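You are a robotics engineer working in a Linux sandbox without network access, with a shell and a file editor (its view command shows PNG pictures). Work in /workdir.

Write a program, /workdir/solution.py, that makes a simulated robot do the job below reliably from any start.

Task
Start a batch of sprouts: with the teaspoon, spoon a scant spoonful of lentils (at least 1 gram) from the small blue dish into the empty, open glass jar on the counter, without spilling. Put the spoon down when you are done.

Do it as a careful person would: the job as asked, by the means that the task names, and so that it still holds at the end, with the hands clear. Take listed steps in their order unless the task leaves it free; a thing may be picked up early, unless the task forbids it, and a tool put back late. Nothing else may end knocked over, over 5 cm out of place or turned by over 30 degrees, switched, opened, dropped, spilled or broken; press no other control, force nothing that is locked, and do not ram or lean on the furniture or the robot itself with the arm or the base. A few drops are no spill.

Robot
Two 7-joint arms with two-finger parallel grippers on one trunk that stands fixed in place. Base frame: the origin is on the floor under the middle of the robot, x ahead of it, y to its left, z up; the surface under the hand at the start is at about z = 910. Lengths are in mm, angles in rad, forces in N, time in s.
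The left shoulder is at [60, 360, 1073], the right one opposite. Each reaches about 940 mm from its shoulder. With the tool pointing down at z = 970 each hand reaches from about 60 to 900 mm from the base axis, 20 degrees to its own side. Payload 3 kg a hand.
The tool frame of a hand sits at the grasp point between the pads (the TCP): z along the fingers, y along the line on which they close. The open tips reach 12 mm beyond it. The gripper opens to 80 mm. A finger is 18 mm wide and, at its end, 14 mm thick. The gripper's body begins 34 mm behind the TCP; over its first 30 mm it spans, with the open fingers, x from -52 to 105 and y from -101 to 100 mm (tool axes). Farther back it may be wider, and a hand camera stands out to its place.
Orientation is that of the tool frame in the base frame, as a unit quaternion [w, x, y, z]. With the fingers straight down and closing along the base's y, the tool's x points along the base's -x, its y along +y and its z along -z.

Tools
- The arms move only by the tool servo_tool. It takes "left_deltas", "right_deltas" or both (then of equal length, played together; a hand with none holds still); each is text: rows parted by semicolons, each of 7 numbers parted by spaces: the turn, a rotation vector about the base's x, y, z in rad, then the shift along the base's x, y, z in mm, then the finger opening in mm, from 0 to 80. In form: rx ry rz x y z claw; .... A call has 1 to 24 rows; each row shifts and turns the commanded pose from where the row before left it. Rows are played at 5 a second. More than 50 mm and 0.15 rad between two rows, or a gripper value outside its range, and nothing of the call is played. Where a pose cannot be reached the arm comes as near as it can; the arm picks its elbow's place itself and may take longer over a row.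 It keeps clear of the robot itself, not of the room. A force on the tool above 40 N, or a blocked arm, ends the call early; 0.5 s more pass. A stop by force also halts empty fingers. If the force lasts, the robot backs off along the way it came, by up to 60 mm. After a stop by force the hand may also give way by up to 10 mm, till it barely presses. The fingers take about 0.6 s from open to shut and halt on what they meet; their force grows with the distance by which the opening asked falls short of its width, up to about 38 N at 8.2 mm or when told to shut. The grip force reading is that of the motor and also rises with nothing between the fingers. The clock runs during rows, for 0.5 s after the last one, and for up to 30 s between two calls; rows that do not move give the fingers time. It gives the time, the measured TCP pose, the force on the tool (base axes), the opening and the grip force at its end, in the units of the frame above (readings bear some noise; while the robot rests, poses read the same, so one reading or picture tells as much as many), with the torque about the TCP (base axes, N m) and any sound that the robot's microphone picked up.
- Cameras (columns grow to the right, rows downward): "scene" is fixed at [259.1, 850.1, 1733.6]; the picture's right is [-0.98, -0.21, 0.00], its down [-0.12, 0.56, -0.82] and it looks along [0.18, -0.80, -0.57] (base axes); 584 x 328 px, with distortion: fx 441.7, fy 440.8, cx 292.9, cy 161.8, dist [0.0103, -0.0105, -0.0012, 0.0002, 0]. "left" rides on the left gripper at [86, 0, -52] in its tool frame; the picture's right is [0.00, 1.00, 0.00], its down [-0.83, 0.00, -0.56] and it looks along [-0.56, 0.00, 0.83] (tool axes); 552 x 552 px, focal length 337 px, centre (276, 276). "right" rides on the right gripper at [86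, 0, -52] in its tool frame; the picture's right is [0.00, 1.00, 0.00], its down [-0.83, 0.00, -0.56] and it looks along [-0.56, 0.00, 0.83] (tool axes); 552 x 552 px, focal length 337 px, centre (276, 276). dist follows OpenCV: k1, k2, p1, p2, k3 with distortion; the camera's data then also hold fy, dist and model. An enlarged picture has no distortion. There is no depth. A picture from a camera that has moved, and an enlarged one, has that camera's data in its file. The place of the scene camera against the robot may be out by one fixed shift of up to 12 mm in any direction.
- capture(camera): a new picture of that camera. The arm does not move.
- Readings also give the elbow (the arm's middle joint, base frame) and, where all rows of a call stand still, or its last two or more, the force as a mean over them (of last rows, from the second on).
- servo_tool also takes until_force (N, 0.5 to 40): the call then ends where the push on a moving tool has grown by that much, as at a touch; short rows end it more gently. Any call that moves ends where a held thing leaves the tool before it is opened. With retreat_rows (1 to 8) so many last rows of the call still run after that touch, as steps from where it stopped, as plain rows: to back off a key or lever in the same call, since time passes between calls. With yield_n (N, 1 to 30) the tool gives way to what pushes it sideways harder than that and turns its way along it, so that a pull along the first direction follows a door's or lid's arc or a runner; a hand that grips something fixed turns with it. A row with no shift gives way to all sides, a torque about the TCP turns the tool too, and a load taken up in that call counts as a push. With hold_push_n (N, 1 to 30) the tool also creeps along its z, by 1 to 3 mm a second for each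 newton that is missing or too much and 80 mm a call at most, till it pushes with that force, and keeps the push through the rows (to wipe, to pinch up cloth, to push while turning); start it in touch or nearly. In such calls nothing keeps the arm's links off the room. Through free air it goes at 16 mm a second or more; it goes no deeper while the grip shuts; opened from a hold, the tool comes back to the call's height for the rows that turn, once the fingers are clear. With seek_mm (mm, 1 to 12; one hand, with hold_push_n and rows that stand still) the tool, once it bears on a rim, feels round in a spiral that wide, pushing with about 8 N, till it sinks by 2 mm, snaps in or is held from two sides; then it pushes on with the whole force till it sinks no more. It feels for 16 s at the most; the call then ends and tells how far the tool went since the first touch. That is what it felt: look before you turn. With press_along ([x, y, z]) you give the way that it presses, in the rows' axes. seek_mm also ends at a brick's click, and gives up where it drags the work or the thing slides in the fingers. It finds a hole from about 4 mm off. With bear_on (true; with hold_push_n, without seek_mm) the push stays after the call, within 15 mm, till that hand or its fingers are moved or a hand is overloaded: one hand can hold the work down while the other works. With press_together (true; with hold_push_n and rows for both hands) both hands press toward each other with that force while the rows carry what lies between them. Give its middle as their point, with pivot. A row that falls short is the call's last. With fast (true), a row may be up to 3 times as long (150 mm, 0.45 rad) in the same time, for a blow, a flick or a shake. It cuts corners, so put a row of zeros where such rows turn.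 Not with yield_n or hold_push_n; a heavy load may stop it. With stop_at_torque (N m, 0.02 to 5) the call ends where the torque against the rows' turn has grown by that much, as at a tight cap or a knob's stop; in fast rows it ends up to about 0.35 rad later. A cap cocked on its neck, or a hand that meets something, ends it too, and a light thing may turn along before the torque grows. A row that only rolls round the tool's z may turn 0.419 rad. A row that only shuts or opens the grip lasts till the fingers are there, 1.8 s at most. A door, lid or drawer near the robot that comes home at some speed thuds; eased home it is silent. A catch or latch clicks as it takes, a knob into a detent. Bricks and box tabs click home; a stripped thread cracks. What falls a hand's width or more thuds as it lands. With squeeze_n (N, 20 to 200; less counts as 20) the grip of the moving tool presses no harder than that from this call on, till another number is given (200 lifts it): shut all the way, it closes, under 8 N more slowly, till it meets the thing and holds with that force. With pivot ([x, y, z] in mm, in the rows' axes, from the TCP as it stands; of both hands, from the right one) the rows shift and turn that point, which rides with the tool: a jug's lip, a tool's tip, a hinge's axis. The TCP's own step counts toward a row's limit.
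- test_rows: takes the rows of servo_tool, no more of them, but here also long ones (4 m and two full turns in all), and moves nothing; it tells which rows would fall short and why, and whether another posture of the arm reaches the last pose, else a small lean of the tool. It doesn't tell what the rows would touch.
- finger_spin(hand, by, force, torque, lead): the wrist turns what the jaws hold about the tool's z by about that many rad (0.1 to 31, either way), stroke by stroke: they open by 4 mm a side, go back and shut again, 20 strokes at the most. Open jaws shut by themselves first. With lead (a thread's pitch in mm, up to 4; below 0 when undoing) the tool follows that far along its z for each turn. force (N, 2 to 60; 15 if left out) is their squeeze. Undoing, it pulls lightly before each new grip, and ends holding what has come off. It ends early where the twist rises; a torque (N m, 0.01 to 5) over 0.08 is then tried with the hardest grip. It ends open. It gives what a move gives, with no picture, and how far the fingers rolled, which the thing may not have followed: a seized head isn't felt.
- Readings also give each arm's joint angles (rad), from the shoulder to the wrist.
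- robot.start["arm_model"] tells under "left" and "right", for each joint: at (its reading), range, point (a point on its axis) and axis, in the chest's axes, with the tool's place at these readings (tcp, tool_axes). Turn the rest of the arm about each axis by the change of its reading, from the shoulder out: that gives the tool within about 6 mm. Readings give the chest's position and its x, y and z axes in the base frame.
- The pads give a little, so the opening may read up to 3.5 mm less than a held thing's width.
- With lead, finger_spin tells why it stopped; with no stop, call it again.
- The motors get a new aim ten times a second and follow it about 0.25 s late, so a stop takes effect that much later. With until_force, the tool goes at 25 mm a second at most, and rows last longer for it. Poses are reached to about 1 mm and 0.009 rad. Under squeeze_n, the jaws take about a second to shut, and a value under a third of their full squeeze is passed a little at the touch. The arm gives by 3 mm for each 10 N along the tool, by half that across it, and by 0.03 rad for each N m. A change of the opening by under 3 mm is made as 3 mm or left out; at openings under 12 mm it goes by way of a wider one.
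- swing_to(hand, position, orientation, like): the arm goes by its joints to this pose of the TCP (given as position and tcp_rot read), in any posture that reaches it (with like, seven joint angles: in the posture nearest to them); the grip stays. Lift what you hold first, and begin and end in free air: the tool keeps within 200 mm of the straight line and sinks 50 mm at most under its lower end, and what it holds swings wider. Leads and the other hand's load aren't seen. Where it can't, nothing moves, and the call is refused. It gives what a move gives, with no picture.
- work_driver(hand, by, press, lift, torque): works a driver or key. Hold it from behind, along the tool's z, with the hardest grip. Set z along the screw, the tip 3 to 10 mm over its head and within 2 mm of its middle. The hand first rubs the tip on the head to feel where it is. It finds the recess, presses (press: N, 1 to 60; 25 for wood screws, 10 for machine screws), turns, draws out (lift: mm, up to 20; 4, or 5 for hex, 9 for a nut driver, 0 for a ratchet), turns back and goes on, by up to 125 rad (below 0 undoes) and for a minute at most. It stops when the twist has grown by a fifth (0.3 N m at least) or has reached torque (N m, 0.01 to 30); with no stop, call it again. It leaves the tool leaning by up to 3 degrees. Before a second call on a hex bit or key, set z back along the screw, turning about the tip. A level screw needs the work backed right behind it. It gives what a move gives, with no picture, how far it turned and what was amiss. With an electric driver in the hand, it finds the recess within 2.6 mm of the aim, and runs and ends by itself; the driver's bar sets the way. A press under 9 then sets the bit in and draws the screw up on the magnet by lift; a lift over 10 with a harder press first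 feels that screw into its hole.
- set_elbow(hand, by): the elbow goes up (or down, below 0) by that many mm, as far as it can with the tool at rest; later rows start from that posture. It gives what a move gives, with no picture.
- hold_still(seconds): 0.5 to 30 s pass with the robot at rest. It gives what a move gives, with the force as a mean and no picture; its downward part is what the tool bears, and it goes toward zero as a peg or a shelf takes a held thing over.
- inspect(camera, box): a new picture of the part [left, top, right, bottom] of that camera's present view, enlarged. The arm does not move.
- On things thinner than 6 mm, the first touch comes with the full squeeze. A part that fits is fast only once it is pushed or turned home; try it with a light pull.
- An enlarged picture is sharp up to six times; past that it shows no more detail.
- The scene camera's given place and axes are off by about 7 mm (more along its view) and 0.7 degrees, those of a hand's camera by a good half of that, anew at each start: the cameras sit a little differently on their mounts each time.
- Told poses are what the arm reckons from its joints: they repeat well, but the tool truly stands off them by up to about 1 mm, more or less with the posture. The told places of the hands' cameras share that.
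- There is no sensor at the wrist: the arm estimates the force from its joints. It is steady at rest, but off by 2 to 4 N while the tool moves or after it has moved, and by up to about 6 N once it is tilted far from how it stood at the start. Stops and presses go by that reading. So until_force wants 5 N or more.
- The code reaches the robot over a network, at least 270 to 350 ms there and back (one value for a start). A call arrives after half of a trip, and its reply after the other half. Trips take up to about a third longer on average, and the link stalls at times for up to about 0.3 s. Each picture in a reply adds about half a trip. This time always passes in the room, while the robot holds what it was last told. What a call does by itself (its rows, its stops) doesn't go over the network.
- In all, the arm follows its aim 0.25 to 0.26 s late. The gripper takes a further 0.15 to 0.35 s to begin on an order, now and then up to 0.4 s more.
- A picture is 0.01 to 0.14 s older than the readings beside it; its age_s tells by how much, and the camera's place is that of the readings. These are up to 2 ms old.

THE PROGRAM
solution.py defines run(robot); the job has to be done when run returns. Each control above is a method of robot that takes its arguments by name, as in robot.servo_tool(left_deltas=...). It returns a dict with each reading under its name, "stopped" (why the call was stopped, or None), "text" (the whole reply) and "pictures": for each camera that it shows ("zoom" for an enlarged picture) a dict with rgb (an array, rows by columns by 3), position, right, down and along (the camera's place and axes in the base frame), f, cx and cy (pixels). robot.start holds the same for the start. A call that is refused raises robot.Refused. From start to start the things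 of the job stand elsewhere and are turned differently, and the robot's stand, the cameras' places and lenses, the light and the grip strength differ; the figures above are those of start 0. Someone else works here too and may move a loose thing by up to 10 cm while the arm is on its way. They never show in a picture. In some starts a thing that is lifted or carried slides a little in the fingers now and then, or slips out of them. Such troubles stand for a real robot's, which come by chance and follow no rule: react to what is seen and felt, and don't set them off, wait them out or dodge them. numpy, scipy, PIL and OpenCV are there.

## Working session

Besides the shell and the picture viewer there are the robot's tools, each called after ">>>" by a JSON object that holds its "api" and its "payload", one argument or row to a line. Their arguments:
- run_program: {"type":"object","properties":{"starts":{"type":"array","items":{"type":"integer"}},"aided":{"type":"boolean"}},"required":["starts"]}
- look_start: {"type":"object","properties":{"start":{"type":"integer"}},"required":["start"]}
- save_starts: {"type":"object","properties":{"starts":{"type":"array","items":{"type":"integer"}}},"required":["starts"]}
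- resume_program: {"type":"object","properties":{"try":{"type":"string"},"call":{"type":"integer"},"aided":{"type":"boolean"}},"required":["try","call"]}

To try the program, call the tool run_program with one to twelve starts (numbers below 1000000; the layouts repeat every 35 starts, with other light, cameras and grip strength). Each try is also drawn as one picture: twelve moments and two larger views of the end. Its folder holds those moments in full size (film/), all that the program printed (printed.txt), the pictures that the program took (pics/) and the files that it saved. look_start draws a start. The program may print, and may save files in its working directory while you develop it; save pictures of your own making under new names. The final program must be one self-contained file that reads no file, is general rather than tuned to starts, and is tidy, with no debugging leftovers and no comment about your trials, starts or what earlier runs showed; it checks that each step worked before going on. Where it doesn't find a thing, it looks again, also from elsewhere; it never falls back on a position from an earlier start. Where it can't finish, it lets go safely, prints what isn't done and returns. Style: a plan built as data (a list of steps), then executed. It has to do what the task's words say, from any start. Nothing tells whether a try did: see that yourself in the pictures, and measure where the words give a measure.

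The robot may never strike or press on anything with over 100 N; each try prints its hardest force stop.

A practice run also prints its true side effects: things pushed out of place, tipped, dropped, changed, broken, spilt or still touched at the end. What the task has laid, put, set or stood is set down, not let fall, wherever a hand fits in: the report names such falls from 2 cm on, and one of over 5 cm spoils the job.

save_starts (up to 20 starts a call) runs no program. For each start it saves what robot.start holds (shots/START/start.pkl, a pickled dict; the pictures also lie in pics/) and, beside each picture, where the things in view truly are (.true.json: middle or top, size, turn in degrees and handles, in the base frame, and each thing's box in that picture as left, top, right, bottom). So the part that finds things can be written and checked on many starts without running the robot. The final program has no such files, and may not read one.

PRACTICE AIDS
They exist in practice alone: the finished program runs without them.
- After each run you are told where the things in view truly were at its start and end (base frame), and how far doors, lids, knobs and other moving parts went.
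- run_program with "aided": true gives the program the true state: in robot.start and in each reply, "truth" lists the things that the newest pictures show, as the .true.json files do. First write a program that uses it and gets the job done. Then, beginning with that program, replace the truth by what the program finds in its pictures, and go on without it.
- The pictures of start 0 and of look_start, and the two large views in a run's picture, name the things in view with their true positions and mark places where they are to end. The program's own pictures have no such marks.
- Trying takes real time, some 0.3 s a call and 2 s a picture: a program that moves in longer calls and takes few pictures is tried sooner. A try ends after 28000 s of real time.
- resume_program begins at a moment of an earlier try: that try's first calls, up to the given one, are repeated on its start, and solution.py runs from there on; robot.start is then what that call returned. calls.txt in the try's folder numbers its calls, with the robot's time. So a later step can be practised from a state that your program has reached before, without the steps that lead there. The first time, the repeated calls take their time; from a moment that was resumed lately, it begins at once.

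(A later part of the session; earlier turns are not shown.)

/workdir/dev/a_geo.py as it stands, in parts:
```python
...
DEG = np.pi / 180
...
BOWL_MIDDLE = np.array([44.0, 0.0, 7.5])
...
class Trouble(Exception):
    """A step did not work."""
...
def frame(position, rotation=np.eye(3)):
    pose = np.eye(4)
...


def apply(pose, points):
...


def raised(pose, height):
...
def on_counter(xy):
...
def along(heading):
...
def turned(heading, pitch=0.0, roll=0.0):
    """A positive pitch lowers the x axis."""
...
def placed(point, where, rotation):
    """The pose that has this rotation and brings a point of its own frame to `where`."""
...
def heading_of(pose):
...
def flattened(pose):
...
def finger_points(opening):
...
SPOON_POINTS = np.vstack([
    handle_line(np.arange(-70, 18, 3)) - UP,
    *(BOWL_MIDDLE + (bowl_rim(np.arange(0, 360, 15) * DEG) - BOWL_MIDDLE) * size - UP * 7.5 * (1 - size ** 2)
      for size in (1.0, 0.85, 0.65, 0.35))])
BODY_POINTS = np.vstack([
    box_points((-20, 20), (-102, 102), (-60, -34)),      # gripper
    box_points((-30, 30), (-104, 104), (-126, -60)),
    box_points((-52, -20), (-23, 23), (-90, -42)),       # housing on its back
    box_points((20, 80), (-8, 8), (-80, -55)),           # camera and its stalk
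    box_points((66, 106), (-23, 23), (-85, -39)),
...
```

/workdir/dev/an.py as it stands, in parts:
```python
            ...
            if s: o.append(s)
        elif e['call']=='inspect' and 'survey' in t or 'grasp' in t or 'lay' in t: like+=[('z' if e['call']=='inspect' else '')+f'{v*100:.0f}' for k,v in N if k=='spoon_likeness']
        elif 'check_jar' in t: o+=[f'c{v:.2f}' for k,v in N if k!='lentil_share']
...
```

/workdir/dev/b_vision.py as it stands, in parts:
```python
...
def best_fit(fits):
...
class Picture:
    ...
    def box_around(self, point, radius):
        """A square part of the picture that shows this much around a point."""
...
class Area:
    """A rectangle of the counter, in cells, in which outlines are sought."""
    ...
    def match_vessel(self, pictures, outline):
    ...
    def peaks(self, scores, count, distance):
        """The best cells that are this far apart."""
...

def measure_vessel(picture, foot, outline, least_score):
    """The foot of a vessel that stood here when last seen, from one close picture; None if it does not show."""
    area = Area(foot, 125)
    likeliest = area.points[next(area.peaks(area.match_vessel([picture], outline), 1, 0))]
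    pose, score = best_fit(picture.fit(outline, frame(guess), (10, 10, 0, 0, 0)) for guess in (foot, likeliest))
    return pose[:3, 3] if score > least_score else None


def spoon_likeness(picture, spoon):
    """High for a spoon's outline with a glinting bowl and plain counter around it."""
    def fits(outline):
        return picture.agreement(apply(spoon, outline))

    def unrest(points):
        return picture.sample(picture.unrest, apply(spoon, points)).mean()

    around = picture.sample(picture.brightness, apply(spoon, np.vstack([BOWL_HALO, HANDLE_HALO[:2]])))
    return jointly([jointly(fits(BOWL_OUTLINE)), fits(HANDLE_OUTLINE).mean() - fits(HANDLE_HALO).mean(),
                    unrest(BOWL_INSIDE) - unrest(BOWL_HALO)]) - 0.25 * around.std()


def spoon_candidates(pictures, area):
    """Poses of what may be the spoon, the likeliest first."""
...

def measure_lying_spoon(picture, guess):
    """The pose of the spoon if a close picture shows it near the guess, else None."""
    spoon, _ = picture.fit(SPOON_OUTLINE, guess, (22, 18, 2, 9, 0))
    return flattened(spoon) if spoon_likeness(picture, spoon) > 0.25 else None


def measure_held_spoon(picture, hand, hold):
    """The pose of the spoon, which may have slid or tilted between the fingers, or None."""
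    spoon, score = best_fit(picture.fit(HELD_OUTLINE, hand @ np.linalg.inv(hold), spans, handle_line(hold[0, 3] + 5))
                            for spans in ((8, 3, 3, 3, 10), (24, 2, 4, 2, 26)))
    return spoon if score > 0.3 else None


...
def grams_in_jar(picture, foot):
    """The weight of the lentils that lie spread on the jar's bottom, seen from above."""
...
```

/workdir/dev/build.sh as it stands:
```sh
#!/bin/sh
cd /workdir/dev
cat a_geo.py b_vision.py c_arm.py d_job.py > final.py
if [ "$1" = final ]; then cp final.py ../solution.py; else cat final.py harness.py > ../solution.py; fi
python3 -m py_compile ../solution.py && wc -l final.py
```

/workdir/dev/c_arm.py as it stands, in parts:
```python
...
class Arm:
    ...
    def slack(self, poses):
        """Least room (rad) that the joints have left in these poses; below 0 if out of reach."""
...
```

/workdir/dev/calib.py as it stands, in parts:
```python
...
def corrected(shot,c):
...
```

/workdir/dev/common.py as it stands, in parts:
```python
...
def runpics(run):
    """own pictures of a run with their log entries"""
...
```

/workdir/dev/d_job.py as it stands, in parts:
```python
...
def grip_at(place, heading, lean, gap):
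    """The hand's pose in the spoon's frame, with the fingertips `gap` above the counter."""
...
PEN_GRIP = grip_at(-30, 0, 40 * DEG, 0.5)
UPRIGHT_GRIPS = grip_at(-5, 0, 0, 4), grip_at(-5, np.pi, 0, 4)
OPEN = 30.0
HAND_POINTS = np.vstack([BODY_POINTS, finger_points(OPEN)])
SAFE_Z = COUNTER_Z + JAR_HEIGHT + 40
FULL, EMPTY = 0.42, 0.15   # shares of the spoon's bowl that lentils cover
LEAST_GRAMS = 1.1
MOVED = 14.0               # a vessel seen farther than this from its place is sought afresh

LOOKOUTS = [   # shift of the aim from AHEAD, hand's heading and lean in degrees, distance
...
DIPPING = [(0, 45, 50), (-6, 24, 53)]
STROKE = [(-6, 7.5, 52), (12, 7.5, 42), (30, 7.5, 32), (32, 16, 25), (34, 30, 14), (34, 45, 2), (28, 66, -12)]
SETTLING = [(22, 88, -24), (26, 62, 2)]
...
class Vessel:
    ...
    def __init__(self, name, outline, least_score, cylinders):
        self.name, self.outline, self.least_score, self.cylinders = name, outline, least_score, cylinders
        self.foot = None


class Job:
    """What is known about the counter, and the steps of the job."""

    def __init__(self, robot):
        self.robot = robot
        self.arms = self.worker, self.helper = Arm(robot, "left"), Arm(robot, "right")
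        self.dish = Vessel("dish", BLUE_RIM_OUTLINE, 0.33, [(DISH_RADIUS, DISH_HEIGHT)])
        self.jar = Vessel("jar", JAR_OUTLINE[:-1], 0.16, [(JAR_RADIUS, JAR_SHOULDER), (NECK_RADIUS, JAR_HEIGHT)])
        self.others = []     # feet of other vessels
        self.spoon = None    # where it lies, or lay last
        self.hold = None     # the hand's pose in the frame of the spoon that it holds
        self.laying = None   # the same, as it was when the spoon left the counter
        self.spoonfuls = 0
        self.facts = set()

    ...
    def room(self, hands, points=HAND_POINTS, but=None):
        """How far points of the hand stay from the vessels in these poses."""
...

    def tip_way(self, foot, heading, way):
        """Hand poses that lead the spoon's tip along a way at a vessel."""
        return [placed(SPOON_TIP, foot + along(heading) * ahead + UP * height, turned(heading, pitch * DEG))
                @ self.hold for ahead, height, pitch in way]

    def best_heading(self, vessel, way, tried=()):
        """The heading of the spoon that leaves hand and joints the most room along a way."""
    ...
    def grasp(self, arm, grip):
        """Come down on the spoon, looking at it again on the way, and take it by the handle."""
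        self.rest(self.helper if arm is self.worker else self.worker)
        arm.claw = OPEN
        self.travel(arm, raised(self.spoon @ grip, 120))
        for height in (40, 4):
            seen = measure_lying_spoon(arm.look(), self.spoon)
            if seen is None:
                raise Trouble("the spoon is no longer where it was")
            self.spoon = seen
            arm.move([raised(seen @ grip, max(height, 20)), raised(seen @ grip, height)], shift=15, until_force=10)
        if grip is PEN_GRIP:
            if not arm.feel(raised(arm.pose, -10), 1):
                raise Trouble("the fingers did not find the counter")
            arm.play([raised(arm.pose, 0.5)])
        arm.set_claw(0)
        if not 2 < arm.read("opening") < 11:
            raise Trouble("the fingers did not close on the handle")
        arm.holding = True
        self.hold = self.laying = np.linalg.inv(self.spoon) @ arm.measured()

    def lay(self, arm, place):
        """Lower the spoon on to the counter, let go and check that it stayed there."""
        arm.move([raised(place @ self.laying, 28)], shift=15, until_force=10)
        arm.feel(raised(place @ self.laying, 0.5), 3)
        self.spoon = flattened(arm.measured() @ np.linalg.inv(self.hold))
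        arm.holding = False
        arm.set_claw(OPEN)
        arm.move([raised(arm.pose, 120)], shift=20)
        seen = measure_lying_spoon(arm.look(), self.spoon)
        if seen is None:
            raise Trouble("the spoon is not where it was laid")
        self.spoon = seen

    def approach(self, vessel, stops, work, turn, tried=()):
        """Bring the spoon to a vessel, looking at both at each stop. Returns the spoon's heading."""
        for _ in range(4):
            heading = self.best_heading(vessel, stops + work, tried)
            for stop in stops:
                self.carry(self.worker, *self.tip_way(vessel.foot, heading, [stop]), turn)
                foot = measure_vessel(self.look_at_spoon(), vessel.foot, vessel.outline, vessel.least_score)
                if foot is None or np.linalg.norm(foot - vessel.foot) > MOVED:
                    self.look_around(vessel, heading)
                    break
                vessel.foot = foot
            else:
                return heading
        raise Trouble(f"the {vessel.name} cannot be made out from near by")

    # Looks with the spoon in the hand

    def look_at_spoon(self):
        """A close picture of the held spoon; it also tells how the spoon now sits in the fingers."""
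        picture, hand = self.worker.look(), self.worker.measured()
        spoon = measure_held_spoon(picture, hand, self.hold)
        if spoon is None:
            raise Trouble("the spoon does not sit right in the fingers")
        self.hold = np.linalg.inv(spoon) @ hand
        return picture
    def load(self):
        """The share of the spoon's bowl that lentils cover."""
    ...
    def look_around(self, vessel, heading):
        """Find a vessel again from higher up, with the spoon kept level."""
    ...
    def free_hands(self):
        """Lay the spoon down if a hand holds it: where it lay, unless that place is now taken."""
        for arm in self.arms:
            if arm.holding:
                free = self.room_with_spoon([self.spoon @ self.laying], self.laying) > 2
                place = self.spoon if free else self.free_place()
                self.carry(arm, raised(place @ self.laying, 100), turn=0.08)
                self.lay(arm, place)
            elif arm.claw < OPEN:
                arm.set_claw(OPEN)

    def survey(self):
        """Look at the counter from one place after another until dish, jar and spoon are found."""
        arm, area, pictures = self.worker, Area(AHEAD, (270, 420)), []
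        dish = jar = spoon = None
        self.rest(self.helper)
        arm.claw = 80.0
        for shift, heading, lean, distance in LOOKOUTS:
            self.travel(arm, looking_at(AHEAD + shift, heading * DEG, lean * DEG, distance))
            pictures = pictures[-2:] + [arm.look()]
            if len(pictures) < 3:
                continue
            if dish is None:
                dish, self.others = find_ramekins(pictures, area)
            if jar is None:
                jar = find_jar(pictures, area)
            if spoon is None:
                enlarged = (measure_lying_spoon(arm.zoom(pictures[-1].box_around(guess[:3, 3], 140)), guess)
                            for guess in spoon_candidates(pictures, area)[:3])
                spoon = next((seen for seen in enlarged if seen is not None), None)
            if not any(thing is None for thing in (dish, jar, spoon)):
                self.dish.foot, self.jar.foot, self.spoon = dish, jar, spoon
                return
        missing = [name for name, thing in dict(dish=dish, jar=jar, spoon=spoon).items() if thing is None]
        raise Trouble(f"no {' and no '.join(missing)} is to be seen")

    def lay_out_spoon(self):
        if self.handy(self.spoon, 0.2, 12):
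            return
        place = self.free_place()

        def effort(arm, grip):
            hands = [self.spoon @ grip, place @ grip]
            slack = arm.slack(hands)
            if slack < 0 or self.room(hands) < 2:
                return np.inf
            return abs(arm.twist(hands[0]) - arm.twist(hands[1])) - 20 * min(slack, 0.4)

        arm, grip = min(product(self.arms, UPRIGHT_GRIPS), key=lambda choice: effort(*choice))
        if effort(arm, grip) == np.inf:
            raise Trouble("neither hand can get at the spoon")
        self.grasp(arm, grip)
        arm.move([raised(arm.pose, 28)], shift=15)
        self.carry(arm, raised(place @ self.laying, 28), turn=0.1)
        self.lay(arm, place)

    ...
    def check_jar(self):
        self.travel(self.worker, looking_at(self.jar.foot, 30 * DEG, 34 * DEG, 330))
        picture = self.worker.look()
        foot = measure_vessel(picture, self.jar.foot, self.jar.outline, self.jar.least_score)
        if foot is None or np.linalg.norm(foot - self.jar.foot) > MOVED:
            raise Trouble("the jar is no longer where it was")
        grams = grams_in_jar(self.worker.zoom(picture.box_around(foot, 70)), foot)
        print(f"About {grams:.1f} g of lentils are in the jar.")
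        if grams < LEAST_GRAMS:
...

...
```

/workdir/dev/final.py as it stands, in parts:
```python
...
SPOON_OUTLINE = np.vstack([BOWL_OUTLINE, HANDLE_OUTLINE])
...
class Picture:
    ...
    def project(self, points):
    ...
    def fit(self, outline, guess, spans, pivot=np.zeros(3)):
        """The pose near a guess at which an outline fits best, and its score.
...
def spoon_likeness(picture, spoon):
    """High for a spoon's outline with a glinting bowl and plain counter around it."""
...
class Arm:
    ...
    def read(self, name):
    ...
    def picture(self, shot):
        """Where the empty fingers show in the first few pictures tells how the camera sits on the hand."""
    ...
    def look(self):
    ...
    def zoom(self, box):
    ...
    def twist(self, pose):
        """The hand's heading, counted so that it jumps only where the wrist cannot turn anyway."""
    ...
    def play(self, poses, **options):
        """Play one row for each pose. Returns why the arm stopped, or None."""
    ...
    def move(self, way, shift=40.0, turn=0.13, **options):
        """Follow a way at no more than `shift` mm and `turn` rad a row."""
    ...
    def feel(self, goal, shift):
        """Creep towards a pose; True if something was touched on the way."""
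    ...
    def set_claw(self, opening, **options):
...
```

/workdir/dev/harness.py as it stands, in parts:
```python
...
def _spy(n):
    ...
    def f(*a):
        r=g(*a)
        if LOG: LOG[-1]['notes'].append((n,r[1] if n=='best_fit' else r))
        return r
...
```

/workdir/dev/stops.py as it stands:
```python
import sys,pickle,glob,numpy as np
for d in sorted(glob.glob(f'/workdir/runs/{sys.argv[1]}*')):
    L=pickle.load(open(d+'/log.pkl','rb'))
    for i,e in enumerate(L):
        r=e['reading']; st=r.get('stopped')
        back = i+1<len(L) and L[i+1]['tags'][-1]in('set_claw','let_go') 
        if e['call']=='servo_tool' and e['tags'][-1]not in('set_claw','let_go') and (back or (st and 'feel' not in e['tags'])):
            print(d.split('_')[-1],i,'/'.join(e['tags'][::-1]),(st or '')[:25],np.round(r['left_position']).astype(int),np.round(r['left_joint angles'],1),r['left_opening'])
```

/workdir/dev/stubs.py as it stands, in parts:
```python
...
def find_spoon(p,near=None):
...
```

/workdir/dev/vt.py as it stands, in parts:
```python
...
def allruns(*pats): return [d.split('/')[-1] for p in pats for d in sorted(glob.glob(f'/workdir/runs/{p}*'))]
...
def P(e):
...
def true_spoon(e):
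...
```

View /tmp/m1.png

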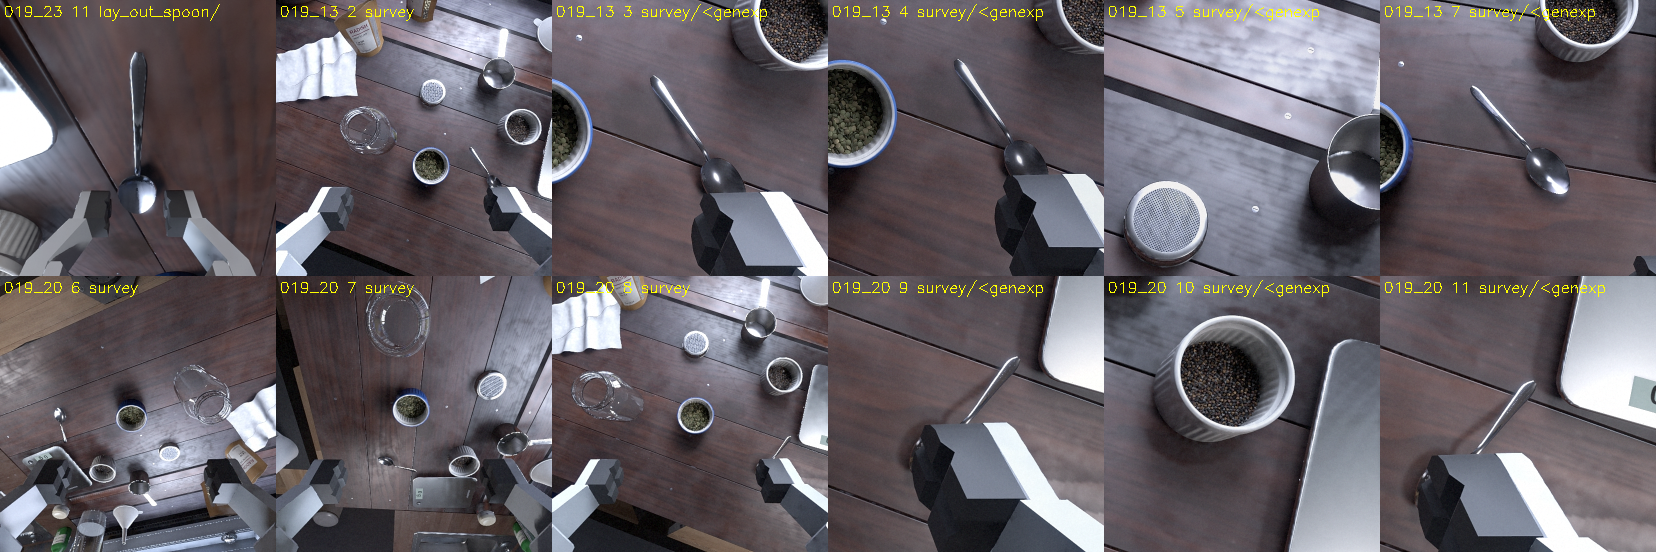

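```bash
cd /workdir/dev; export OMP_NUM_THREADS=1; cat > t17.py <<'EOF'
from vt import *
from multiprocessing import Pool
def one(run):
    cv2.setNumThreads(0); L=[]; rng=np.random.default_rng(0); E=runpics(run)
    if run=='019_start23': E=E[:18]
    for i,e in enumerate(E):
        z=e['call']=='inspect' and e['tag'].startswith('survey')
        if e['tag'].endswith(('grasp','lay')) or z:
            p=P(e); T=flattened(true_spoon(e))
            if np.abs(p.project(T[:3,3])[0]-276)>40: continue
            S,sc=p.fit(SPOON_OUTLINE,T@frame([5,5,0],turned(.05)),(22,18,2,9,0)); o=[z,sc,spoon_likeness(p,S)]
            for g in (frame([10,32,0],turned(.05)),frame([rng.choice([-32,32]),0,0]),frame(along(rng.uniform(0,7))*70,turned(rng.uniform(0,7))),frame([88,0,0],turned(np.pi)),placed(BOWL_MIDDLE,BOWL_MIDDLE,turned(.45))):
                B,sb=p.fit(SPOON_OUTLINE,T@g,(22,18,2,9,0)); o+=[sb,spoon_likeness(p,B)]
            L.append(o)
            if sc<0.45: print(run,i,e['tag'],np.round(o[1:3],2))
    return L
with Pool(2) as p: R=np.vstack(p.map(one,allruns(*sys.argv[1:]),1))
for z in(0,1): print((R[:,0]==z).sum(),'\n',np.percentile(R[R[:,0]==z,1:],[0,3,50,97,100],0))
EOF
time python3 t17.py 018 019 2>&1 | tail -30
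```

```text
018_start2 4 lay_out_spoon/grasp [0.44 0.31]
018_start2 6 lay_out_spoon/lay [0.37 0.33]
019_start21 6 lay_out_spoon/lay [0.44 0.35]
019_start26 6 lay_out_spoon/lay [0.44 0.36]
018_start4 4 take_spoon/grasp [0.38 0.34]
018_start4 15 free_hands/lay [0.36 0.32]
019_start11 4 take_spoon/grasp [0.44 0.39]
019_start11 10 take_spoon/grasp [0.45 0.4 ]
019_start11 11 take_spoon/grasp [ 0.28 -0.16]
019_start11 26 put_down/free_hands/lay [0.4  0.38]
019_start18 14 put_down/free_hands/lay [0.44 0.39]
019_start20 9 survey/<genexpr>/<genexpr>/zoom [0.31 0.12]
100 
 [[ 0.28 -0.16  0.06 -0.46  0.1  -0.22  0.03 -0.52  0.09 -0.35  0.07 -0.38]
 [ 0.38  0.27  0.06 -0.43  0.11 -0.1   0.04 -0.49  0.12 -0.34  0.07 -0.06]
 [ 0.59  0.4   0.1  -0.04  0.17  0.13  0.08 -0.04  0.15  0.08  0.12  0.01]
 [ 0.72  0.47  0.16  0.01  0.26  0.24  0.17  0.04  0.29  0.19  0.23  0.11]
 [ 0.8   0.53  0.19  0.02  0.48  0.27  0.25  0.11  0.34  0.22  0.26  0.14]]
30 
 [[ 0.31  0.12  0.06 -0.06  0.11 -0.06  0.03 -0.29  0.09 -0.24  0.08 -0.03]
 [ 0.43  0.17  0.06 -0.06  0.12  0.01  0.03 -0.23  0.11 -0.23  0.09 -0.02]
 [ 0.66  0.42  0.1  -0.03  0.18  0.1   0.09 -0.03  0.15 -0.07  0.12  0.05]
 [ 0.76  0.5   0.19  0.02  0.3   0.23  0.17  0.04  0.31  0.11  0.23  0.18]
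 [ 0.79  0.51  0.2   0.07  0.32  0.24  0.27  0.04  0.35  0.11  0.23  0.22]]
real	3m17.992s
user	5m55.503s
sys	0m18.934s
```

```bash
cd /workdir/dev; python3 - <<'EOF'
s=open('b_vision.py').read()
a=s.index('def measure_lying_spoon'); b=s.index('def measure_held_spoon')
s=s[:a]+'''def fit_lying_spoon(picture, guess):
    """The pose of a spoon that a close picture shows near the guess, and a score."""
    for spans in ((22, 18, 2, 9, 0), (12, 4, 0, 3, 0)):
        guess, score = picture.fit(SPOON_OUTLINE, guess, spans)
    return flattened(guess), score + spoon_likeness(picture, guess)


'''+s[b:]
a=s.index('def measure_vessel'); b=s.index('def spoon_likeness')
s=s[:a]+'''def fit_vessel(picture, foot, outline):
    """Where a close picture shows the foot of a vessel that stood here when last seen, and a score."""
    area = Area(foot, 125)
    likeliest = area.points[next(area.peaks(area.match_vessel([picture], outline), 1, 0))]
    pose, score = best_fit(picture.fit(outline, frame(guess), (10, 10, 0, 0, 0)) for guess in (foot, likeliest))
    return pose[:3, 3], score


'''+s[b:]
open('b_vision.py','w').write(s)
s=open('d_job.py').read()
s=s.replace('''        self.foot = None

''','''        self.foot = None

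    def confirm(self, picture, strictness=1.0):
        """Whether a close picture shows it about where it stood; if so, that place is corrected."""
        foot, score = fit_vessel(picture, self.foot, self.outline)
        if score < strictness * self.least_score or np.linalg.norm(foot - self.foot) > 14:
            return False
        self.foot = foot
        return True

''',1)
s=s.replace('''MOVED = 14.0               # a vessel seen farther than this from its place is sought afresh
''','')
s=s.replace('''        for _ in range(4):
            heading = self.best_heading(''','''        for strictness in (1.0, 0.8, 0.6, 0.6):
            heading = self.best_heading(''')
s=s.replace('''                foot = measure_vessel(self.look_at_spoon(), vessel.foot, vessel.outline, vessel.least_score)
                if foot is None or np.linalg.norm(foot - vessel.foot) > MOVED:
                    self.look_around(vessel, heading)
                    break
                vessel.foot = foot
''','''                if not vessel.confirm(self.look_at_spoon(), strictness):
                    self.look_around(vessel, heading)
                    break
''')
s=s.replace('''        foot = measure_vessel(picture, self.jar.foot, self.jar.outline, self.jar.least_score)
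        if foot is None or np.linalg.norm(foot - self.jar.foot) > MOVED:
            raise Trouble("the jar is no longer where it was")
        grams = grams_in_jar(self.worker.zoom(picture.box_around(foot, 70)), foot)
''','''        if not self.jar.confirm(picture, 0.8):
            raise Trouble("the jar is no longer where it was")
        grams = grams_in_jar(self.worker.zoom(picture.box_around(self.jar.foot, 70)), self.jar.foot)
''')
s=s.replace('''            seen = measure_lying_spoon(arm.look(), self.spoon)
            if seen is None:
                raise Trouble("the spoon is no longer where it was")
            self.spoon = seen
            arm.move([raised(seen @ grip, max(height, 20)), raised(seen @ grip, height)], shift=15, until_force=10)
''','''            self.confirm_lying_spoon(arm)
            arm.move([raised(self.spoon @ grip, height) for height in heights], shift=15, until_force=10)
''').replace("for height in (40, 4):","for heights in ([40], [25, 4]):")
s=s.replace('''        seen = measure_lying_spoon(arm.look(), self.spoon)
        if seen is None:
            raise Trouble("the spoon is not where it was laid")
        self.spoon = seen
''','''        self.confirm_lying_spoon(arm)
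''')
s=s.replace('''    # Looks with the spoon in the hand
''','''    # Looks

    def confirm_lying_spoon(self, arm):
        spoon, score = fit_lying_spoon(arm.look(), self.spoon)
        if score < 0.55:
            raise Trouble("the spoon does not lie where it was")
        self.spoon = spoon
''')
s=s.replace('''                enlarged = (measure_lying_spoon(arm.zoom(pictures[-1].box_around(guess[:3, 3], 140)), guess)
                            for guess in spoon_candidates(pictures, area)[:3])
                spoon = next((seen for seen in enlarged if seen is not None), None)
''','''                spoon = self.find_spoon(pictures, area)
''')
s=s.replace('''    def confirm_lying_spoon(''','''    def find_spoon(self, pictures, area):
        """Enlarge what looks most like the spoon from where the last picture was taken. Its pose, or None."""
        spoon, score = best_fit(fit_lying_spoon(self.worker.zoom(pictures[-1].box_around(guess[:3, 3], 140)), guess)
                                for guess in spoon_candidates(pictures, area)[:3])
        return spoon if score > 0.6 else None

    def confirm_lying_spoon(''')
s=s.replace('JAR_OUTLINE[:-1], 0.16','JAR_OUTLINE[:-1], 0.17')
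open('d_job.py','w').write(s)
s=open('harness.py').read()
s=s.replace("r[1] if n=='best_fit' else r","r[1] if 'fit' in n else r").replace("'spoon_likeness'","'fit_lying_spoon'")
open('harness.py','w').write(s)
s=open('an.py').read()
s=s.replace("spoon_likeness","fit_lying_spoon")
open('an.py','w').write(s)
EOF
./build.sh
```

```text
969 final.py
```

>>> {"api": "run_program", "payload": {
  "starts": [23,27,29,32,35,36,37,38,39,40,41,42],
  "aided": true
}}

```text
start 23: the program ran to its end; ended at 206 s after 65 calls; force stops 0; side effects: none; picture: runs/020_start23/film.png
truly, at the start (base frame, mm): teaspoon middle [610.0, -161.0, 917.0], turned 70.0 degrees; lentil dish middle [625.0, 37.0, 933.0], turned 80.0 degrees; mason jar middle [606.0, 167.0, 996.0], turned 119.0 degrees; rag middle [768.0, 382.0, 915.0], its own corners [[625.0, 459.0, 911.0], [724.0, 245.0, 911.0], [875.0, 289.0, 924.0], [686.0, 431.0, 914.0]], 61% lying open; radish seed dish middle [780.0, -190.0, 933.0], turned -90.0 degrees; kitchen scale tare button middle [668.0, -421.0, 929.0], slid to -0.0 (shut 0.0, open 2.0); radish seed pouch middle [870.0, 264.0, 973.0]; kitchen scale middle [750.0, -360.0, 919.0], turned -86.0 degrees
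truly, at the end (base frame, mm): teaspoon middle [603.0, -167.0, 917.0], turned 19.0 degrees; lentil dish middle [625.0, 37.0, 933.0], turned 80.0 degrees; mason jar middle [606.0, 167.0, 996.0], turned 119.0 degrees
truly, parts that move: kitchen scale tare button slides from 0 (shut) to 2 (open) mm: -0 at the start, -0 to -0 on the way, -0 at the end; dial turns from 0 (shut) to 355 (open) degrees: 0 at the start, 0 to 0 on the way, 0 at the end
About 1.5 g of lentils are in the jar.

start 27: the program ran to its end; ended at 213 s after 65 calls; force stops 0; side effects: none; picture: runs/020_start27/film.png
truly, at the start (base frame, mm): teaspoon middle [588.0, -169.0, 917.0], turned -11.0 degrees; lentil dish middle [567.0, -41.0, 933.0], turned -146.0 degrees; mason jar middle [634.0, 117.0, 996.0], turned 64.0 degrees; radish seed dish middle [780.0, -190.0, 933.0], turned -90.0 degrees; kitchen scale tare button middle [668.0, -421.0, 929.0], slid to -0.0 (shut 0.0, open 2.0); kitchen scale middle [750.0, -360.0, 919.0], turned -86.0 degrees
truly, at the end (base frame, mm): teaspoon middle [568.0, -169.0, 917.0], turned 20.0 degrees; lentil dish middle [567.0, -41.0, 933.0], turned -146.0 degrees; mason jar middle [634.0, 117.0, 996.0], turned 64.0 degrees
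truly, parts that move: kitchen scale tare button slides from 0 (shut) to 2 (open) mm: -0 at the start, -0 to -0 on the way, -0 at the end
About 1.7 g of lentils are in the jar.

start 29: the program ran to its end; ended at 217 s after 64 calls; force stops 0; side effects: none; picture: runs/020_start29/film.png
truly, at the start (base frame, mm): teaspoon middle [538.0, -80.0, 917.0], turned 1.0 degrees; lentil dish middle [563.0, 30.0, 933.0], turned -131.0 degrees; mason jar middle [570.0, 160.0, 996.0], turned -90.0 degrees; radish seed dish middle [730.0, -190.0, 933.0], turned -90.0 degrees; kitchen scale middle [700.0, -360.0, 919.0], turned -86.0 degrees; kitchen scale tare button middle [618.0, -421.0, 929.0], slid to -0.0 (shut 0.0, open 2.0); rag middle [718.0, 382.0, 915.0], its own corners [[575.0, 459.0, 911.0], [674.0, 245.0, 911.0], [825.0, 289.0, 924.0], [636.0, 431.0, 914.0]], 61% lying open; radish seed pouch middle [820.0, 264.0, 973.0]; measuring cup middle [880.0, -85.0, 936.0], turned 10.0 degrees
truly, at the end (base frame, mm): teaspoon middle [566.0, -147.0, 917.0], turned 2.0 degrees; lentil dish middle [563.0, 30.0, 933.0], turned -131.0 degrees; mason jar middle [570.0, 160.0, 996.0], turned -90.0 degrees; kitchen scale tare button middle [618.0, -421.0, 929.0], slid to -0.0 (shut 0.0, open 2.0)
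truly, parts that move: kitchen scale tare button slides from 0 (shut) to 2 (open) mm: -0 at the start, -0 to -0 on the way, -0 at the end; dial turns from 0 (shut) to 355 (open) degrees: 0 at the start, 0 to 0 on the way, 0 at the end
Setback at 'take the spoon': the spoon does not lie where it was
About 2.0 g of lentils are in the jar.

start 32: the program ran to its end; ended at 263 s after 79 calls; force stops 0; side effects: none; picture: runs/020_start32/film.png
truly, at the start (base frame, mm): teaspoon middle [604.0, -163.0, 917.0], turned -137.0 degrees; lentil dish middle [583.0, -34.0, 933.0], turned -163.0 degrees; mason jar middle [587.0, 183.0, 996.0], turned -89.0 degrees
truly, at the end (base frame, mm): teaspoon middle [552.0, -116.0, 917.0], turned 7.0 degrees; lentil dish middle [583.0, -34.0, 933.0], turned -163.0 degrees; mason jar middle [587.0, 183.0, 996.0], turned -89.0 degrees
truly, parts that move: seed cupboard drawer slides from 0 (shut) to 475 (open) mm: 0 at the start, 0 to 0 on the way, 0 at the end; kitchen scale tare button slides from 0 (shut) to 2 (open) mm: -0 at the start, -0 to -0 on the way, -0 at the end
Setback at 'take the spoon': the spoon does not lie where it was
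About 1.5 g of lentils are in the jar.

start 35: the program ran to its end; ended at 498 s after 116 calls; force stops 0; side effects: none; picture: runs/020_start35/film.png
truly, at the start (base frame, mm): teaspoon middle [567.0, -215.0, 917.0], turned -2.0 degrees; lentil dish middle [543.0, -67.0, 933.0], turned 4.0 degrees; mason jar middle [527.0, 117.0, 996.0], turned 61.0 degrees; radish seed pouch middle [820.0, 214.0, 973.0]; mesh lid middle [750.0, 0.0, 919.0], turned -90.0 degrees; kitchen scale tare button middle [618.0, -471.0, 929.0], slid to -0.0 (shut 0.0, open 2.0); rag middle [718.0, 332.0, 915.0], its own corners [[575.0, 409.0, 911.0], [674.0, 195.0, 911.0], [825.0, 239.0, 924.0], [636.0, 381.0, 914.0]], 61% lying open; radish seed dish middle [730.0, -240.0, 933.0], turned -90.0 degrees; kitchen scale middle [700.0, -410.0, 919.0], turned -86.0 degrees
truly, at the end (base frame, mm): teaspoon middle [537.0, -155.0, 917.0], turned -11.0 degrees; lentil dish middle [543.0, -67.0, 933.0], turned 4.0 degrees; mason jar middle [527.0, 117.0, 996.0], turned 61.0 degrees; kitchen scale tare button middle [618.0, -471.0, 929.0], slid to -0.0 (shut 0.0, open 2.0)
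truly, parts that move: kitchen scale tare button slides from 0 (shut) to 2 (open) mm: -0 at the start, -0 to -0 on the way, -0 at the end; dial turns from 0 (shut) to 355 (open) degrees: 0 at the start, 0 to 0 on the way, 0 at the end
Setback at 'lay the spoon within easy reach': the spoon does not lie where it was
Setback at 'lay the spoon within easy reach': neither hand can get at the spoon
Setback at 'lay the spoon within easy reach': neither hand can get at the spoon
Setback at 'lay the spoon within easy reach': neither hand can get at the spoon
Setback at 'lay the spoon within easy reach': neither hand can get at the spoon
Setback at 'lay the spoon within easy reach': neither hand can get at the spoon
Setback at 'lay the spoon within easy reach': neither hand can get at the spoon
Setback at 'lay the spoon within easy reach': neither hand can get at the spoon
Setback at 'lay the spoon within easy reach': neither hand can get at the spoon
Setback at 'lay the spoon within easy reach': neither hand can get at the spoon
Setback at 'lay the spoon within easy reach': neither hand can get at the spoon
Setback at 'lay the spoon within easy reach': neither hand can get at the spoon
Not done: lay the spoon within easy reach; take the spoon; scoop lentils from the dish; tip the lentils into the jar; put the spoon down; see that enough is in the jar; take the hands away

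start 36: the program ran to its end; ended at 298 s after 90 calls; force stops 0; side effects: none; picture: runs/020_start36/film.png
truly, at the start (base frame, mm): teaspoon middle [584.0, -150.0, 917.0], turned -54.0 degrees; lentil dish middle [657.0, 6.0, 933.0], turned 19.0 degrees; mason jar middle [619.0, 136.0, 996.0], turned 12.0 degrees; kitchen scale tare button middle [668.0, -421.0, 929.0], slid to -0.0 (shut 0.0, open 2.0); kitchen scale middle [750.0, -360.0, 919.0], turned -86.0 degrees; radish seed dish middle [780.0, -190.0, 933.0], turned -90.0 degrees; radish seed pouch middle [870.0, 264.0, 973.0]; rag middle [768.0, 382.0, 915.0], its own corners [[625.0, 459.0, 911.0], [724.0, 245.0, 911.0], [875.0, 289.0, 924.0], [686.0, 431.0, 914.0]], 61% lying open; mesh lid middle [800.0, 50.0, 919.0], turned -90.0 degrees
truly, at the end (base frame, mm): teaspoon middle [559.0, -91.0, 917.0], turned 20.0 degrees; lentil dish middle [657.0, 6.0, 933.0], turned 19.0 degrees; mason jar middle [619.0, 136.0, 996.0], turned 12.0 degrees
truly, parts that move: kitchen scale tare button slides from 0 (shut) to 2 (open) mm: -0 at the start, -0 to -0 on the way, -0 at the end
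Setback at 'lay the spoon within easy reach': the spoon does not lie where it was
About 1.5 g of lentils are in the jar.

start 37: the program ran to its end; ended at 402 s after 124 calls; force stops 0; side effects: none; picture: runs/020_start37/film.png
truly, at the start (base frame, mm): teaspoon middle [649.0, -191.0, 917.0], turned -49.0 degrees; lentil dish middle [600.0, -31.0, 933.0], turned -10.0 degrees; mason jar middle [578.0, 108.0, 996.0], turned -112.0 degrees; kitchen scale tare button middle [668.0, -471.0, 929.0], slid to -0.0 (shut 0.0, open 2.0); radish seed dish middle [780.0, -240.0, 933.0], turned -90.0 degrees; kitchen scale middle [750.0, -410.0, 919.0], turned -86.0 degrees
truly, at the end (base frame, mm): teaspoon middle [612.0, -183.0, 917.0], turned 20.0 degrees; lentil dish middle [600.0, -31.0, 933.0], turned -10.0 degrees; mason jar middle [578.0, 108.0, 996.0], turned -112.0 degrees
truly, parts that move: kitchen scale tare button slides from 0 (shut) to 2 (open) mm: -0 at the start, -0 to -0 on the way, -0 at the end; dial turns from 0 (shut) to 355 (open) degrees: 0 at the start, 0 to 0 on the way, 0 at the end
Setback at 'lay the spoon within easy reach': the spoon slipped out of the fingers
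Setback at 'take the spoon': the spoon slipped out of the fingers
Setback at 'take the spoon': the spoon slipped out of the fingers
About 2.2 g of lentils are in the jar.

start 38: the program ran to its end; ended at 216 s after 64 calls; force stops 0; side effects: none; picture: runs/020_start38/film.png
truly, at the start (base frame, mm): teaspoon middle [678.0, -78.0, 917.0], turned 50.0 degrees; lentil dish middle [694.0, 75.0, 933.0], turned -1.0 degrees; mason jar middle [637.0, 196.0, 996.0], turned 103.0 degrees
truly, at the end (base frame, mm): teaspoon middle [595.0, -41.0, 917.0], turned 51.0 degrees; lentil dish middle [694.0, 75.0, 933.0], turned -1.0 degrees; mason jar middle [637.0, 196.0, 996.0], turned 103.0 degrees
truly, parts that move: kitchen scale tare button slides from 0 (shut) to 2 (open) mm: -0 at the start, -0 to -0 on the way, -0 at the end
Setback at 'take the spoon': the spoon does not lie where it was
About 2.0 g of lentils are in the jar.

start 39: the program ran to its end; ended at 166 s after 50 calls; force stops 0; side effects: none; picture: runs/020_start39/film.png
truly, at the start (base frame, mm): teaspoon middle [580.0, -90.0, 917.0], turned 0.0 degrees; lentil dish middle [632.0, -5.0, 933.0], turned 16.0 degrees; mason jar middle [585.0, 157.0, 996.0], turned -5.0 degrees; rag middle [768.0, 432.0, 915.0], its own corners [[625.0, 509.0, 911.0], [724.0, 295.0, 911.0], [875.0, 339.0, 924.0], [686.0, 481.0, 914.0]], 61% lying open; radish seed pouch middle [870.0, 314.0, 973.0]; mesh lid middle [800.0, 100.0, 919.0], turned -90.0 degrees
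truly, at the end (base frame, mm): teaspoon middle [581.0, -90.0, 917.0], turned 1.0 degrees; lentil dish middle [632.0, -5.0, 933.0], turned 16.0 degrees; mason jar middle [585.0, 157.0, 996.0], turned -5.0 degrees
truly, parts that move: kitchen scale tare button slides from 0 (shut) to 2 (open) mm: -0 at the start, -0 to -0 on the way, -0 at the end
About 2.0 g of lentils are in the jar.

start 40: the program ran to its end; ended at 254 s after 79 calls; force stops 0; side effects: none; picture: runs/020_start40/film.png
truly, at the start (base frame, mm): teaspoon middle [580.0, -140.0, 917.0], turned 0.0 degrees; lentil dish middle [584.0, -36.0, 933.0], turned -141.0 degrees; mason jar middle [565.0, 139.0, 996.0], turned 49.0 degrees; radish seed dish middle [780.0, -190.0, 933.0], turned -90.0 degrees; kitchen scale tare button middle [668.0, -421.0, 929.0], slid to -0.0 (shut 0.0, open 2.0); kitchen scale middle [750.0, -360.0, 919.0], turned -86.0 degrees; rag middle [768.0, 382.0, 915.0], its own corners [[625.0, 459.0, 911.0], [724.0, 245.0, 911.0], [875.0, 289.0, 924.0], [686.0, 431.0, 914.0]], 61% lying open; radish seed pouch middle [870.0, 264.0, 973.0]
truly, at the end (base frame, mm): teaspoon middle [486.0, -145.0, 917.0], turned 19.0 degrees; lentil dish middle [584.0, -36.0, 933.0], turned -141.0 degrees; mason jar middle [565.0, 139.0, 996.0], turned 49.0 degrees
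truly, parts that move: kitchen scale tare button slides from 0 (shut) to 2 (open) mm: -0 at the start, -0 to -0 on the way, -0 at the end
Setback at 'take the spoon': the spoon does not lie where it was
About 2.3 g of lentils are in the jar.

start 41: the program ran to its end; ended at 430 s after 119 calls; force stops 0; side effects: none; picture: runs/020_start41/film.png
truly, at the start (base frame, mm): teaspoon middle [580.0, -140.0, 917.0], turned 0.0 degrees; lentil dish middle [579.0, 19.0, 933.0], turned -130.0 degrees; mason jar middle [628.0, 151.0, 996.0], turned -101.0 degrees; kitchen scale tare button middle [668.0, -421.0, 929.0], slid to -0.0 (shut 0.0, open 2.0); kitchen scale middle [750.0, -360.0, 919.0], turned -86.0 degrees; radish seed dish middle [780.0, -190.0, 933.0], turned -90.0 degrees
truly, at the end (base frame, mm): teaspoon middle [494.0, -212.0, 917.0], turned 2.0 degrees; lentil dish middle [579.0, 19.0, 933.0], turned -130.0 degrees; mason jar middle [628.0, 151.0, 996.0], turned -101.0 degrees
truly, parts that move: kitchen scale tare button slides from 0 (shut) to 2 (open) mm: -0 at the start, -0 to -0 on the way, -0 at the end
Setback at 'take the spoon': the spoon slipped out of the fingers
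Setback at 'take the spoon': the spoon does not lie where it was
Setback at 'take the spoon': the spoon slipped out of the fingers
About 2.1 g of lentils are in the jar.

start 42: the program ran to its end; ended at 216 s after 64 calls; force stops 0; side effects: none; picture: runs/020_start42/film.png
truly, at the start (base frame, mm): teaspoon middle [629.0, -118.0, 917.0], turned 23.0 degrees; lentil dish middle [620.0, 0.0, 933.0], turned -90.0 degrees; mason jar middle [568.0, 131.0, 996.0], turned 166.0 degrees; rag middle [768.0, 382.0, 915.0], its own corners [[625.0, 459.0, 911.0], [724.0, 245.0, 911.0], [875.0, 289.0, 924.0], [686.0, 431.0, 914.0]], 61% lying open; radish seed pouch middle [870.0, 264.0, 973.0]
truly, at the end (base frame, mm): teaspoon middle [541.0, -146.0, 917.0], turned 22.0 degrees; lentil dish middle [620.0, 0.0, 933.0], turned -90.0 degrees; mason jar middle [568.0, 131.0, 996.0], turned 166.0 degrees
truly, parts that move: kitchen scale tare button slides from 0 (shut) to 2 (open) mm: -0 at the start, -0 to -0 on the way, -0 at the end
Setback at 'take the spoon': the spoon does not lie where it was
About 2.0 g of lentils are in the jar.
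```

```bash
cd /workdir/dev; export OMP_NUM_THREADS=1; python3 an.py 020 | sed 's/like.*held/held/' | cut -c1-200; cat > t18.py <<'EOF'
from vt import *
exec(open('c_arm.py').read()); exec(open('d_job.py').read())
from multiprocessing import Pool
class R: start=load(0)[0]
J=Job(R); HP=np.vstack([BODY_POINTS,finger_points(16)])
G=[(-5,0,0,4),(-5,180,0,4),(-22,0,0,3),(-22,180,0,3),(7,0,0,4),(7,180,0,4),(-30,0,40,.5),(-5,0,35,3),(-5,180,35,3),(5,180,35,3),(-50,0,30,.5),(-50,0,0,.5),(-50,180,0,.5)]
def one(k):
    rng=np.random.default_rng(k); T=load(k%35)[1]
    if not all(n in T for n in('lentil dish','mason jar','teaspoon')): return None
    J.dish.foot=on_counter(T['lentil dish']['centre']); J.jar.foot=on_counter(T['mason jar']['centre'])
    J.others=[on_counter(T[n]['centre']) for n in('radish seed dish',) if n in T]
    kind=(k//35)%3
    while 1:
        if kind<2: S=frame(on_counter(T['teaspoon']['centre'])+along(rng.uniform(0,7))*rng.uniform(55,100),turned((T['teaspoon']['yaw'] if kind==0 else 20)*DEG))
        else: S=frame(J.dish.foot+along(rng.uniform(-200,-50)*DEG)*rng.uniform(50,130),turned(rng.normal(25,35)*DEG))
        if J.room([S],SPOON_POINTS)>(8 if kind<2 else 0): break
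    ok=[]
    for s,h,l,g in G:
        H=S@grip_at(s,h*DEG,l*DEG,g); ok.append(J.room([H],HP)>2 and max(a.slack([H,raised(H,120)]) for a in J.arms)>0.1)
    return [kind,*ok]
with Pool(2) as p: X=np.array([x for x in p.map(one,range(35*3*12)) if x])
for kind in range(3):
    Y=X[X[:,0]==kind,1:]>0; b=Y[:,:2].any(1); print(kind,len(Y),'base %.3f all %.3f'%(b.mean(),Y.any(1).mean()),'adds',Y[~b].sum(0))
EOF
time python3 t18.py
```

```text
23 held0.61 d.51(-30/37) d.48(-30/38) tipz-0.6 L.53 j.26(-28/43) j.21(-27/42) L.00 c0.31 c1.51
27 held0.47 d.54(-31/37) d.55(-31/40) tipz-1.3 L.49 j.26(-30/37) j.23(-30/35) L.00 c0.28 c1.67
29 held0.54 d.49(-30/35) d.59(-22/41) tipz1.7 L.70 j.31(-23/47) j.27(-23/47) L.00 c0.30 c2.05
32 held0.63 d.54(-30/36) d.59(-30/38) tipz-1.2 L.55 j.23(-30/38) j.24(-30/38) L.00 c0.31 c1.48
35 held1.00
36 held0.62 d.48(-30/39) d.46(-30/38) tipz-0.7 L.40 d.50(-30/36) d.50(-30/37) tipz-0.8 L.50 j.26(-30/37) j.23(-29/37) L.00 c0.28 c1.54
37 held0.63 d.54(-31/39) d.58(-31/40) tipz-0.0 L.71 j.28(-30/37) j.25(-31/38) L.00 c0.30 c2.16
38 held0.59 d.46(-31/39) d.38(-30/39) tipz0.5 L.62 j.19(-30/37) j.22(-30/36) L.00 c0.29 c2.03
39 held0.50 d.50(-30/38) d.51(-30/39) tipz0.6 L.51 j.23(-30/41) j.20(-30/42) L.00 c0.23 c2.05
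40 held0.52 d.53(-30/36) d.53(-30/36) tipz1.1 L.77 j.26(-30/38) j.22(-30/39) L.02 c0.29 c2.31
41 held0.48 d.43(-26/43) d.51(-25/40) tipz0.4 L.73 j.23(-24/45) j.20(-23/42) L.00 c0.27 c2.05
42 held0.59 d.57(-30/37) d.54(-30/38) tipz-0.2 L.62 j.26(-29/37) j.25(-30/37) L.00 c0.33 c1.98
0 420 base 0.929 all 0.979 adds [ 0  0  5  2  7  6  5  0  4  6 10  1  1]
1 420 base 0.950 all 0.983 adds [ 0  0  5  5  1  1  7  0  0  0 13  0  0]
2 420 base 0.802 all 0.948 adds [ 0  0 18 22  2  2 41 14  0  1 58 21 21]
real	0m44.562s
user	1m24.913s
sys	0m0.667s
```

```bash
cd /workdir/dev; export OMP_NUM_THREADS=1; python3 - <<'EOF'
s=open('t18.py').read()
s=s.replace("(-50,180,0,.5)]","(-50,180,0,.5),(-55,0,15,.5),(-55,0,45,.5),(-55,180,30,.5),(6,180,50,3),(6,180,20,3)]")
s=s.replace("    return [kind,*ok]","""    if not any(ok) and k<500: I=np.linalg.inv(S); print(kind,S[:2,3].round(),round(heading_of(S)/DEG),*[apply(I,f)[:2].round() for f in [J.dish.foot,J.jar.foot]+J.others])
    return [kind,*ok]""")
s+='''
Y=X[:,1:]>0; b=Y[:,:2].any(1)
for _ in range(5):
    i=Y[~b].sum(0).argmax(); b|=Y[:,i]; print(G[i],[b[X[:,0]==k].mean().round(3) for k in range(3)])
'''
open('t18.py','w').write(s)
EOF
python3 t18.py
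```

```text
0 [654. -66.] 0 [-22.  61.] [-69. 223.] [126. -74.]
2 [684. -49.] 6 [-21.  58.] [-46. 191.] [  80. -150.]
0 [670. -58.] 0 [-38.  53.] [-85. 215.] [110. -82.]
1 [673. -55.] 20 [-21.  61.] [-10. 229.] [  72. -117.]
2 [582. -92.] -41 [-26.  58.] [-134.  149.] [246.  17.]
2 [605. -76.] -41 [11. 65.] [-87. 136.]
2 [ 744. -108.] -2 [-31.  59.] [-102.  262.]
2 [695.   9.] 18 [-17.  49.] [-59. 213.] [  34. -168.]
0 [ 604. -164.] 0 [-28.  55.] [-76. 284.] [126. -76.]
2 [636. -77.] -10 [-37.  55.] [-100.  233.] [162. -85.]
2 [602. -26.] -58 [-41.  53.] [-161.  106.] [234.  64.]
2 [751. -45.] -3 [-26.  60.] [-117.  195.] [ 83. -91.]
0 420 base 0.929 all 0.981 adds [ 0  0  5  2  7  6  5  0  4  6 10  1  1 12  8  1  2  7]
1 420 base 0.950 all 0.993 adds [ 0  0  5  5  1  1  7  0  0  0 13  0  0 16 12  0  0  1]
2 420 base 0.802 all 0.957 adds [ 0  0 18 22  2  2 41 14  0  1 58 21 21 56 60  2  0  6]
(-55, 0, 15, 0.5) [np.float64(0.957), np.float64(0.988), np.float64(0.936)]
(6, 180, 20, 3) [np.float64(0.974), np.float64(0.99), np.float64(0.95)]
(7, 0, 0, 4) [np.float64(0.979), np.float64(0.993), np.float64(0.95)]
(-55, 0, 45, 0.5) [np.float64(0.979), np.float64(0.993), np.float64(0.957)]
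(-22, 0, 0, 3) [np.float64(0.981), np.float64(0.993), np.float64(0.957)]
```

```bash
cd /workdir/dev; python3 - <<'EOF'
s=open('d_job.py').read()
s=s.replace('''UPRIGHT_GRIPS = grip_at(-5, 0, 0, 4), grip_at(-5, np.pi, 0, 4)
OPEN = 30.0
HAND_POINTS = np.vstack([BODY_POINTS, finger_points(OPEN)])
''','''LAYING_OUT_GRIPS = [   # by the middle; failing that, by the neck or by the handle's end
    [grip_at(-5, 0, 0, 4), grip_at(-5, np.pi, 0, 4)],
    [grip_at(6, 0, 0, 4), grip_at(6, np.pi, 20 * DEG, 3), grip_at(-55, 0, 15 * DEG, 0.5)]]
AJAR, OPEN = 16.0, 40.0
HAND_POINTS = np.vstack([BODY_POINTS, finger_points(AJAR)])
''')
s=s.replace("(-6, 7.5, 52), (12, 7.5, 42), (30, 7.5, 32)","(-6, 7, 52), (12, 7, 42), (30, 7, 32)")
a=s.index("        for heights in ([40]"); b=s.index("            if not arm.feel(")
s=s[:a]+'''        self.confirm_lying_spoon(arm)
        arm.move([raised(self.spoon @ grip, 40)], shift=15, until_force=10)
        self.confirm_lying_spoon(arm)
        arm.claw = AJAR
        arm.move([raised(self.spoon @ grip, height) for height in (25, 4)], shift=15, until_force=10)
        if apply(grip, HAND_POINTS)[:, 2].min() < 1:
'''+s[b:]
s=s.replace('''            arm.play([raised(arm.pose, 0.5)])
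        arm.set_claw(0)
        if not 2 < arm.read("opening") < 11:''','''            arm.play([raised(arm.pose, 0.5)])
        arm.set_claw(0)
        if not 2 < arm.read("opening") < 12:''')
s=s.replace("        arm.set_claw(OPEN)\n        arm.move([raised(arm.pose, 120)]","        arm.set_claw(AJAR)\n        arm.move([raised(arm.pose, 120)]")
s=s.replace('''            elif arm.claw < OPEN:
                arm.set_claw(OPEN)''','''            elif arm.claw < AJAR:
                arm.set_claw(AJAR)''')
a=s.index("        def effort(arm, grip):"); b=s.index("        self.grasp(arm, grip)\n        arm.move([raised(arm.pose, 28)]")
s=s[:a].rstrip('\n')+'\n        arm, grip = self.best_grip(place)\n'+s[b:]
s=s.replace('''    def tip_way(''','''    def best_grip(self, place):
        """The arm and the grip that bring the spoon to a place with the least turning and straining."""
        for grips in LAYING_OUT_GRIPS:
            choices = []
            for arm, grip in product(self.arms, grips):
                hands = [self.spoon @ grip, place @ grip]
                slack = arm.slack(hands + [raised(hand, 120) for hand in hands])
                if slack > 0.05 and self.room(hands) > 2:
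                    choices.append((abs(arm.twist(hands[0]) - arm.twist(hands[1])) - 20 * min(slack, 0.4), arm, grip))
            if choices:
                return min(choices, key=lambda choice: choice[0])[1:]
        raise Trouble("neither hand can get at the spoon")

    def tip_way(''',1)
open('d_job.py','w').write(s)
EOF
sed -n '/def grasp/,/def lay(/p' d_job.py; python3 stops.py 0[12][089] | grep stopped | cut -c1-90
```

```text
    def grasp(self, arm, grip):
        """Come down on the spoon, looking at it again on the way, and take it by the handle."""
        self.rest(self.helper if arm is self.worker else self.worker)
        arm.claw = OPEN
        self.travel(arm, raised(self.spoon @ grip, 120))
        self.confirm_lying_spoon(arm)
        arm.move([raised(self.spoon @ grip, 40)], shift=15, until_force=10)
        self.confirm_lying_spoon(arm)
        arm.claw = AJAR
        arm.move([raised(self.spoon @ grip, height) for height in (25, 4)], shift=15, until_force=10)
        if apply(grip, HAND_POINTS)[:, 2].min() < 1:
            if not arm.feel(raised(arm.pose, -10), 1):
                raise Trouble("the fingers did not find the counter")
            arm.play([raised(arm.pose, 0.5)])
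        arm.set_claw(0)
        if not 2 < arm.read("opening") < 12:
            raise Trouble("the fingers did not close on the handle")
        arm.holding = True
        self.hold = self.laying = np.linalg.inv(self.spoon) @ arm.measured()

    def lay(self, arm, place):Traceback (most recent call last):
  File "/workdir/dev/stops.py", line 3, in <module>
    L=pickle.load(open(d+'/log.pkl','rb'))
                  ~~~~^^^^^^^^^^^^^^^^^^^
FileNotFoundError: [Errno 2] No such file or directory: '/workdir/runs/010_start33/log.pkl'
```

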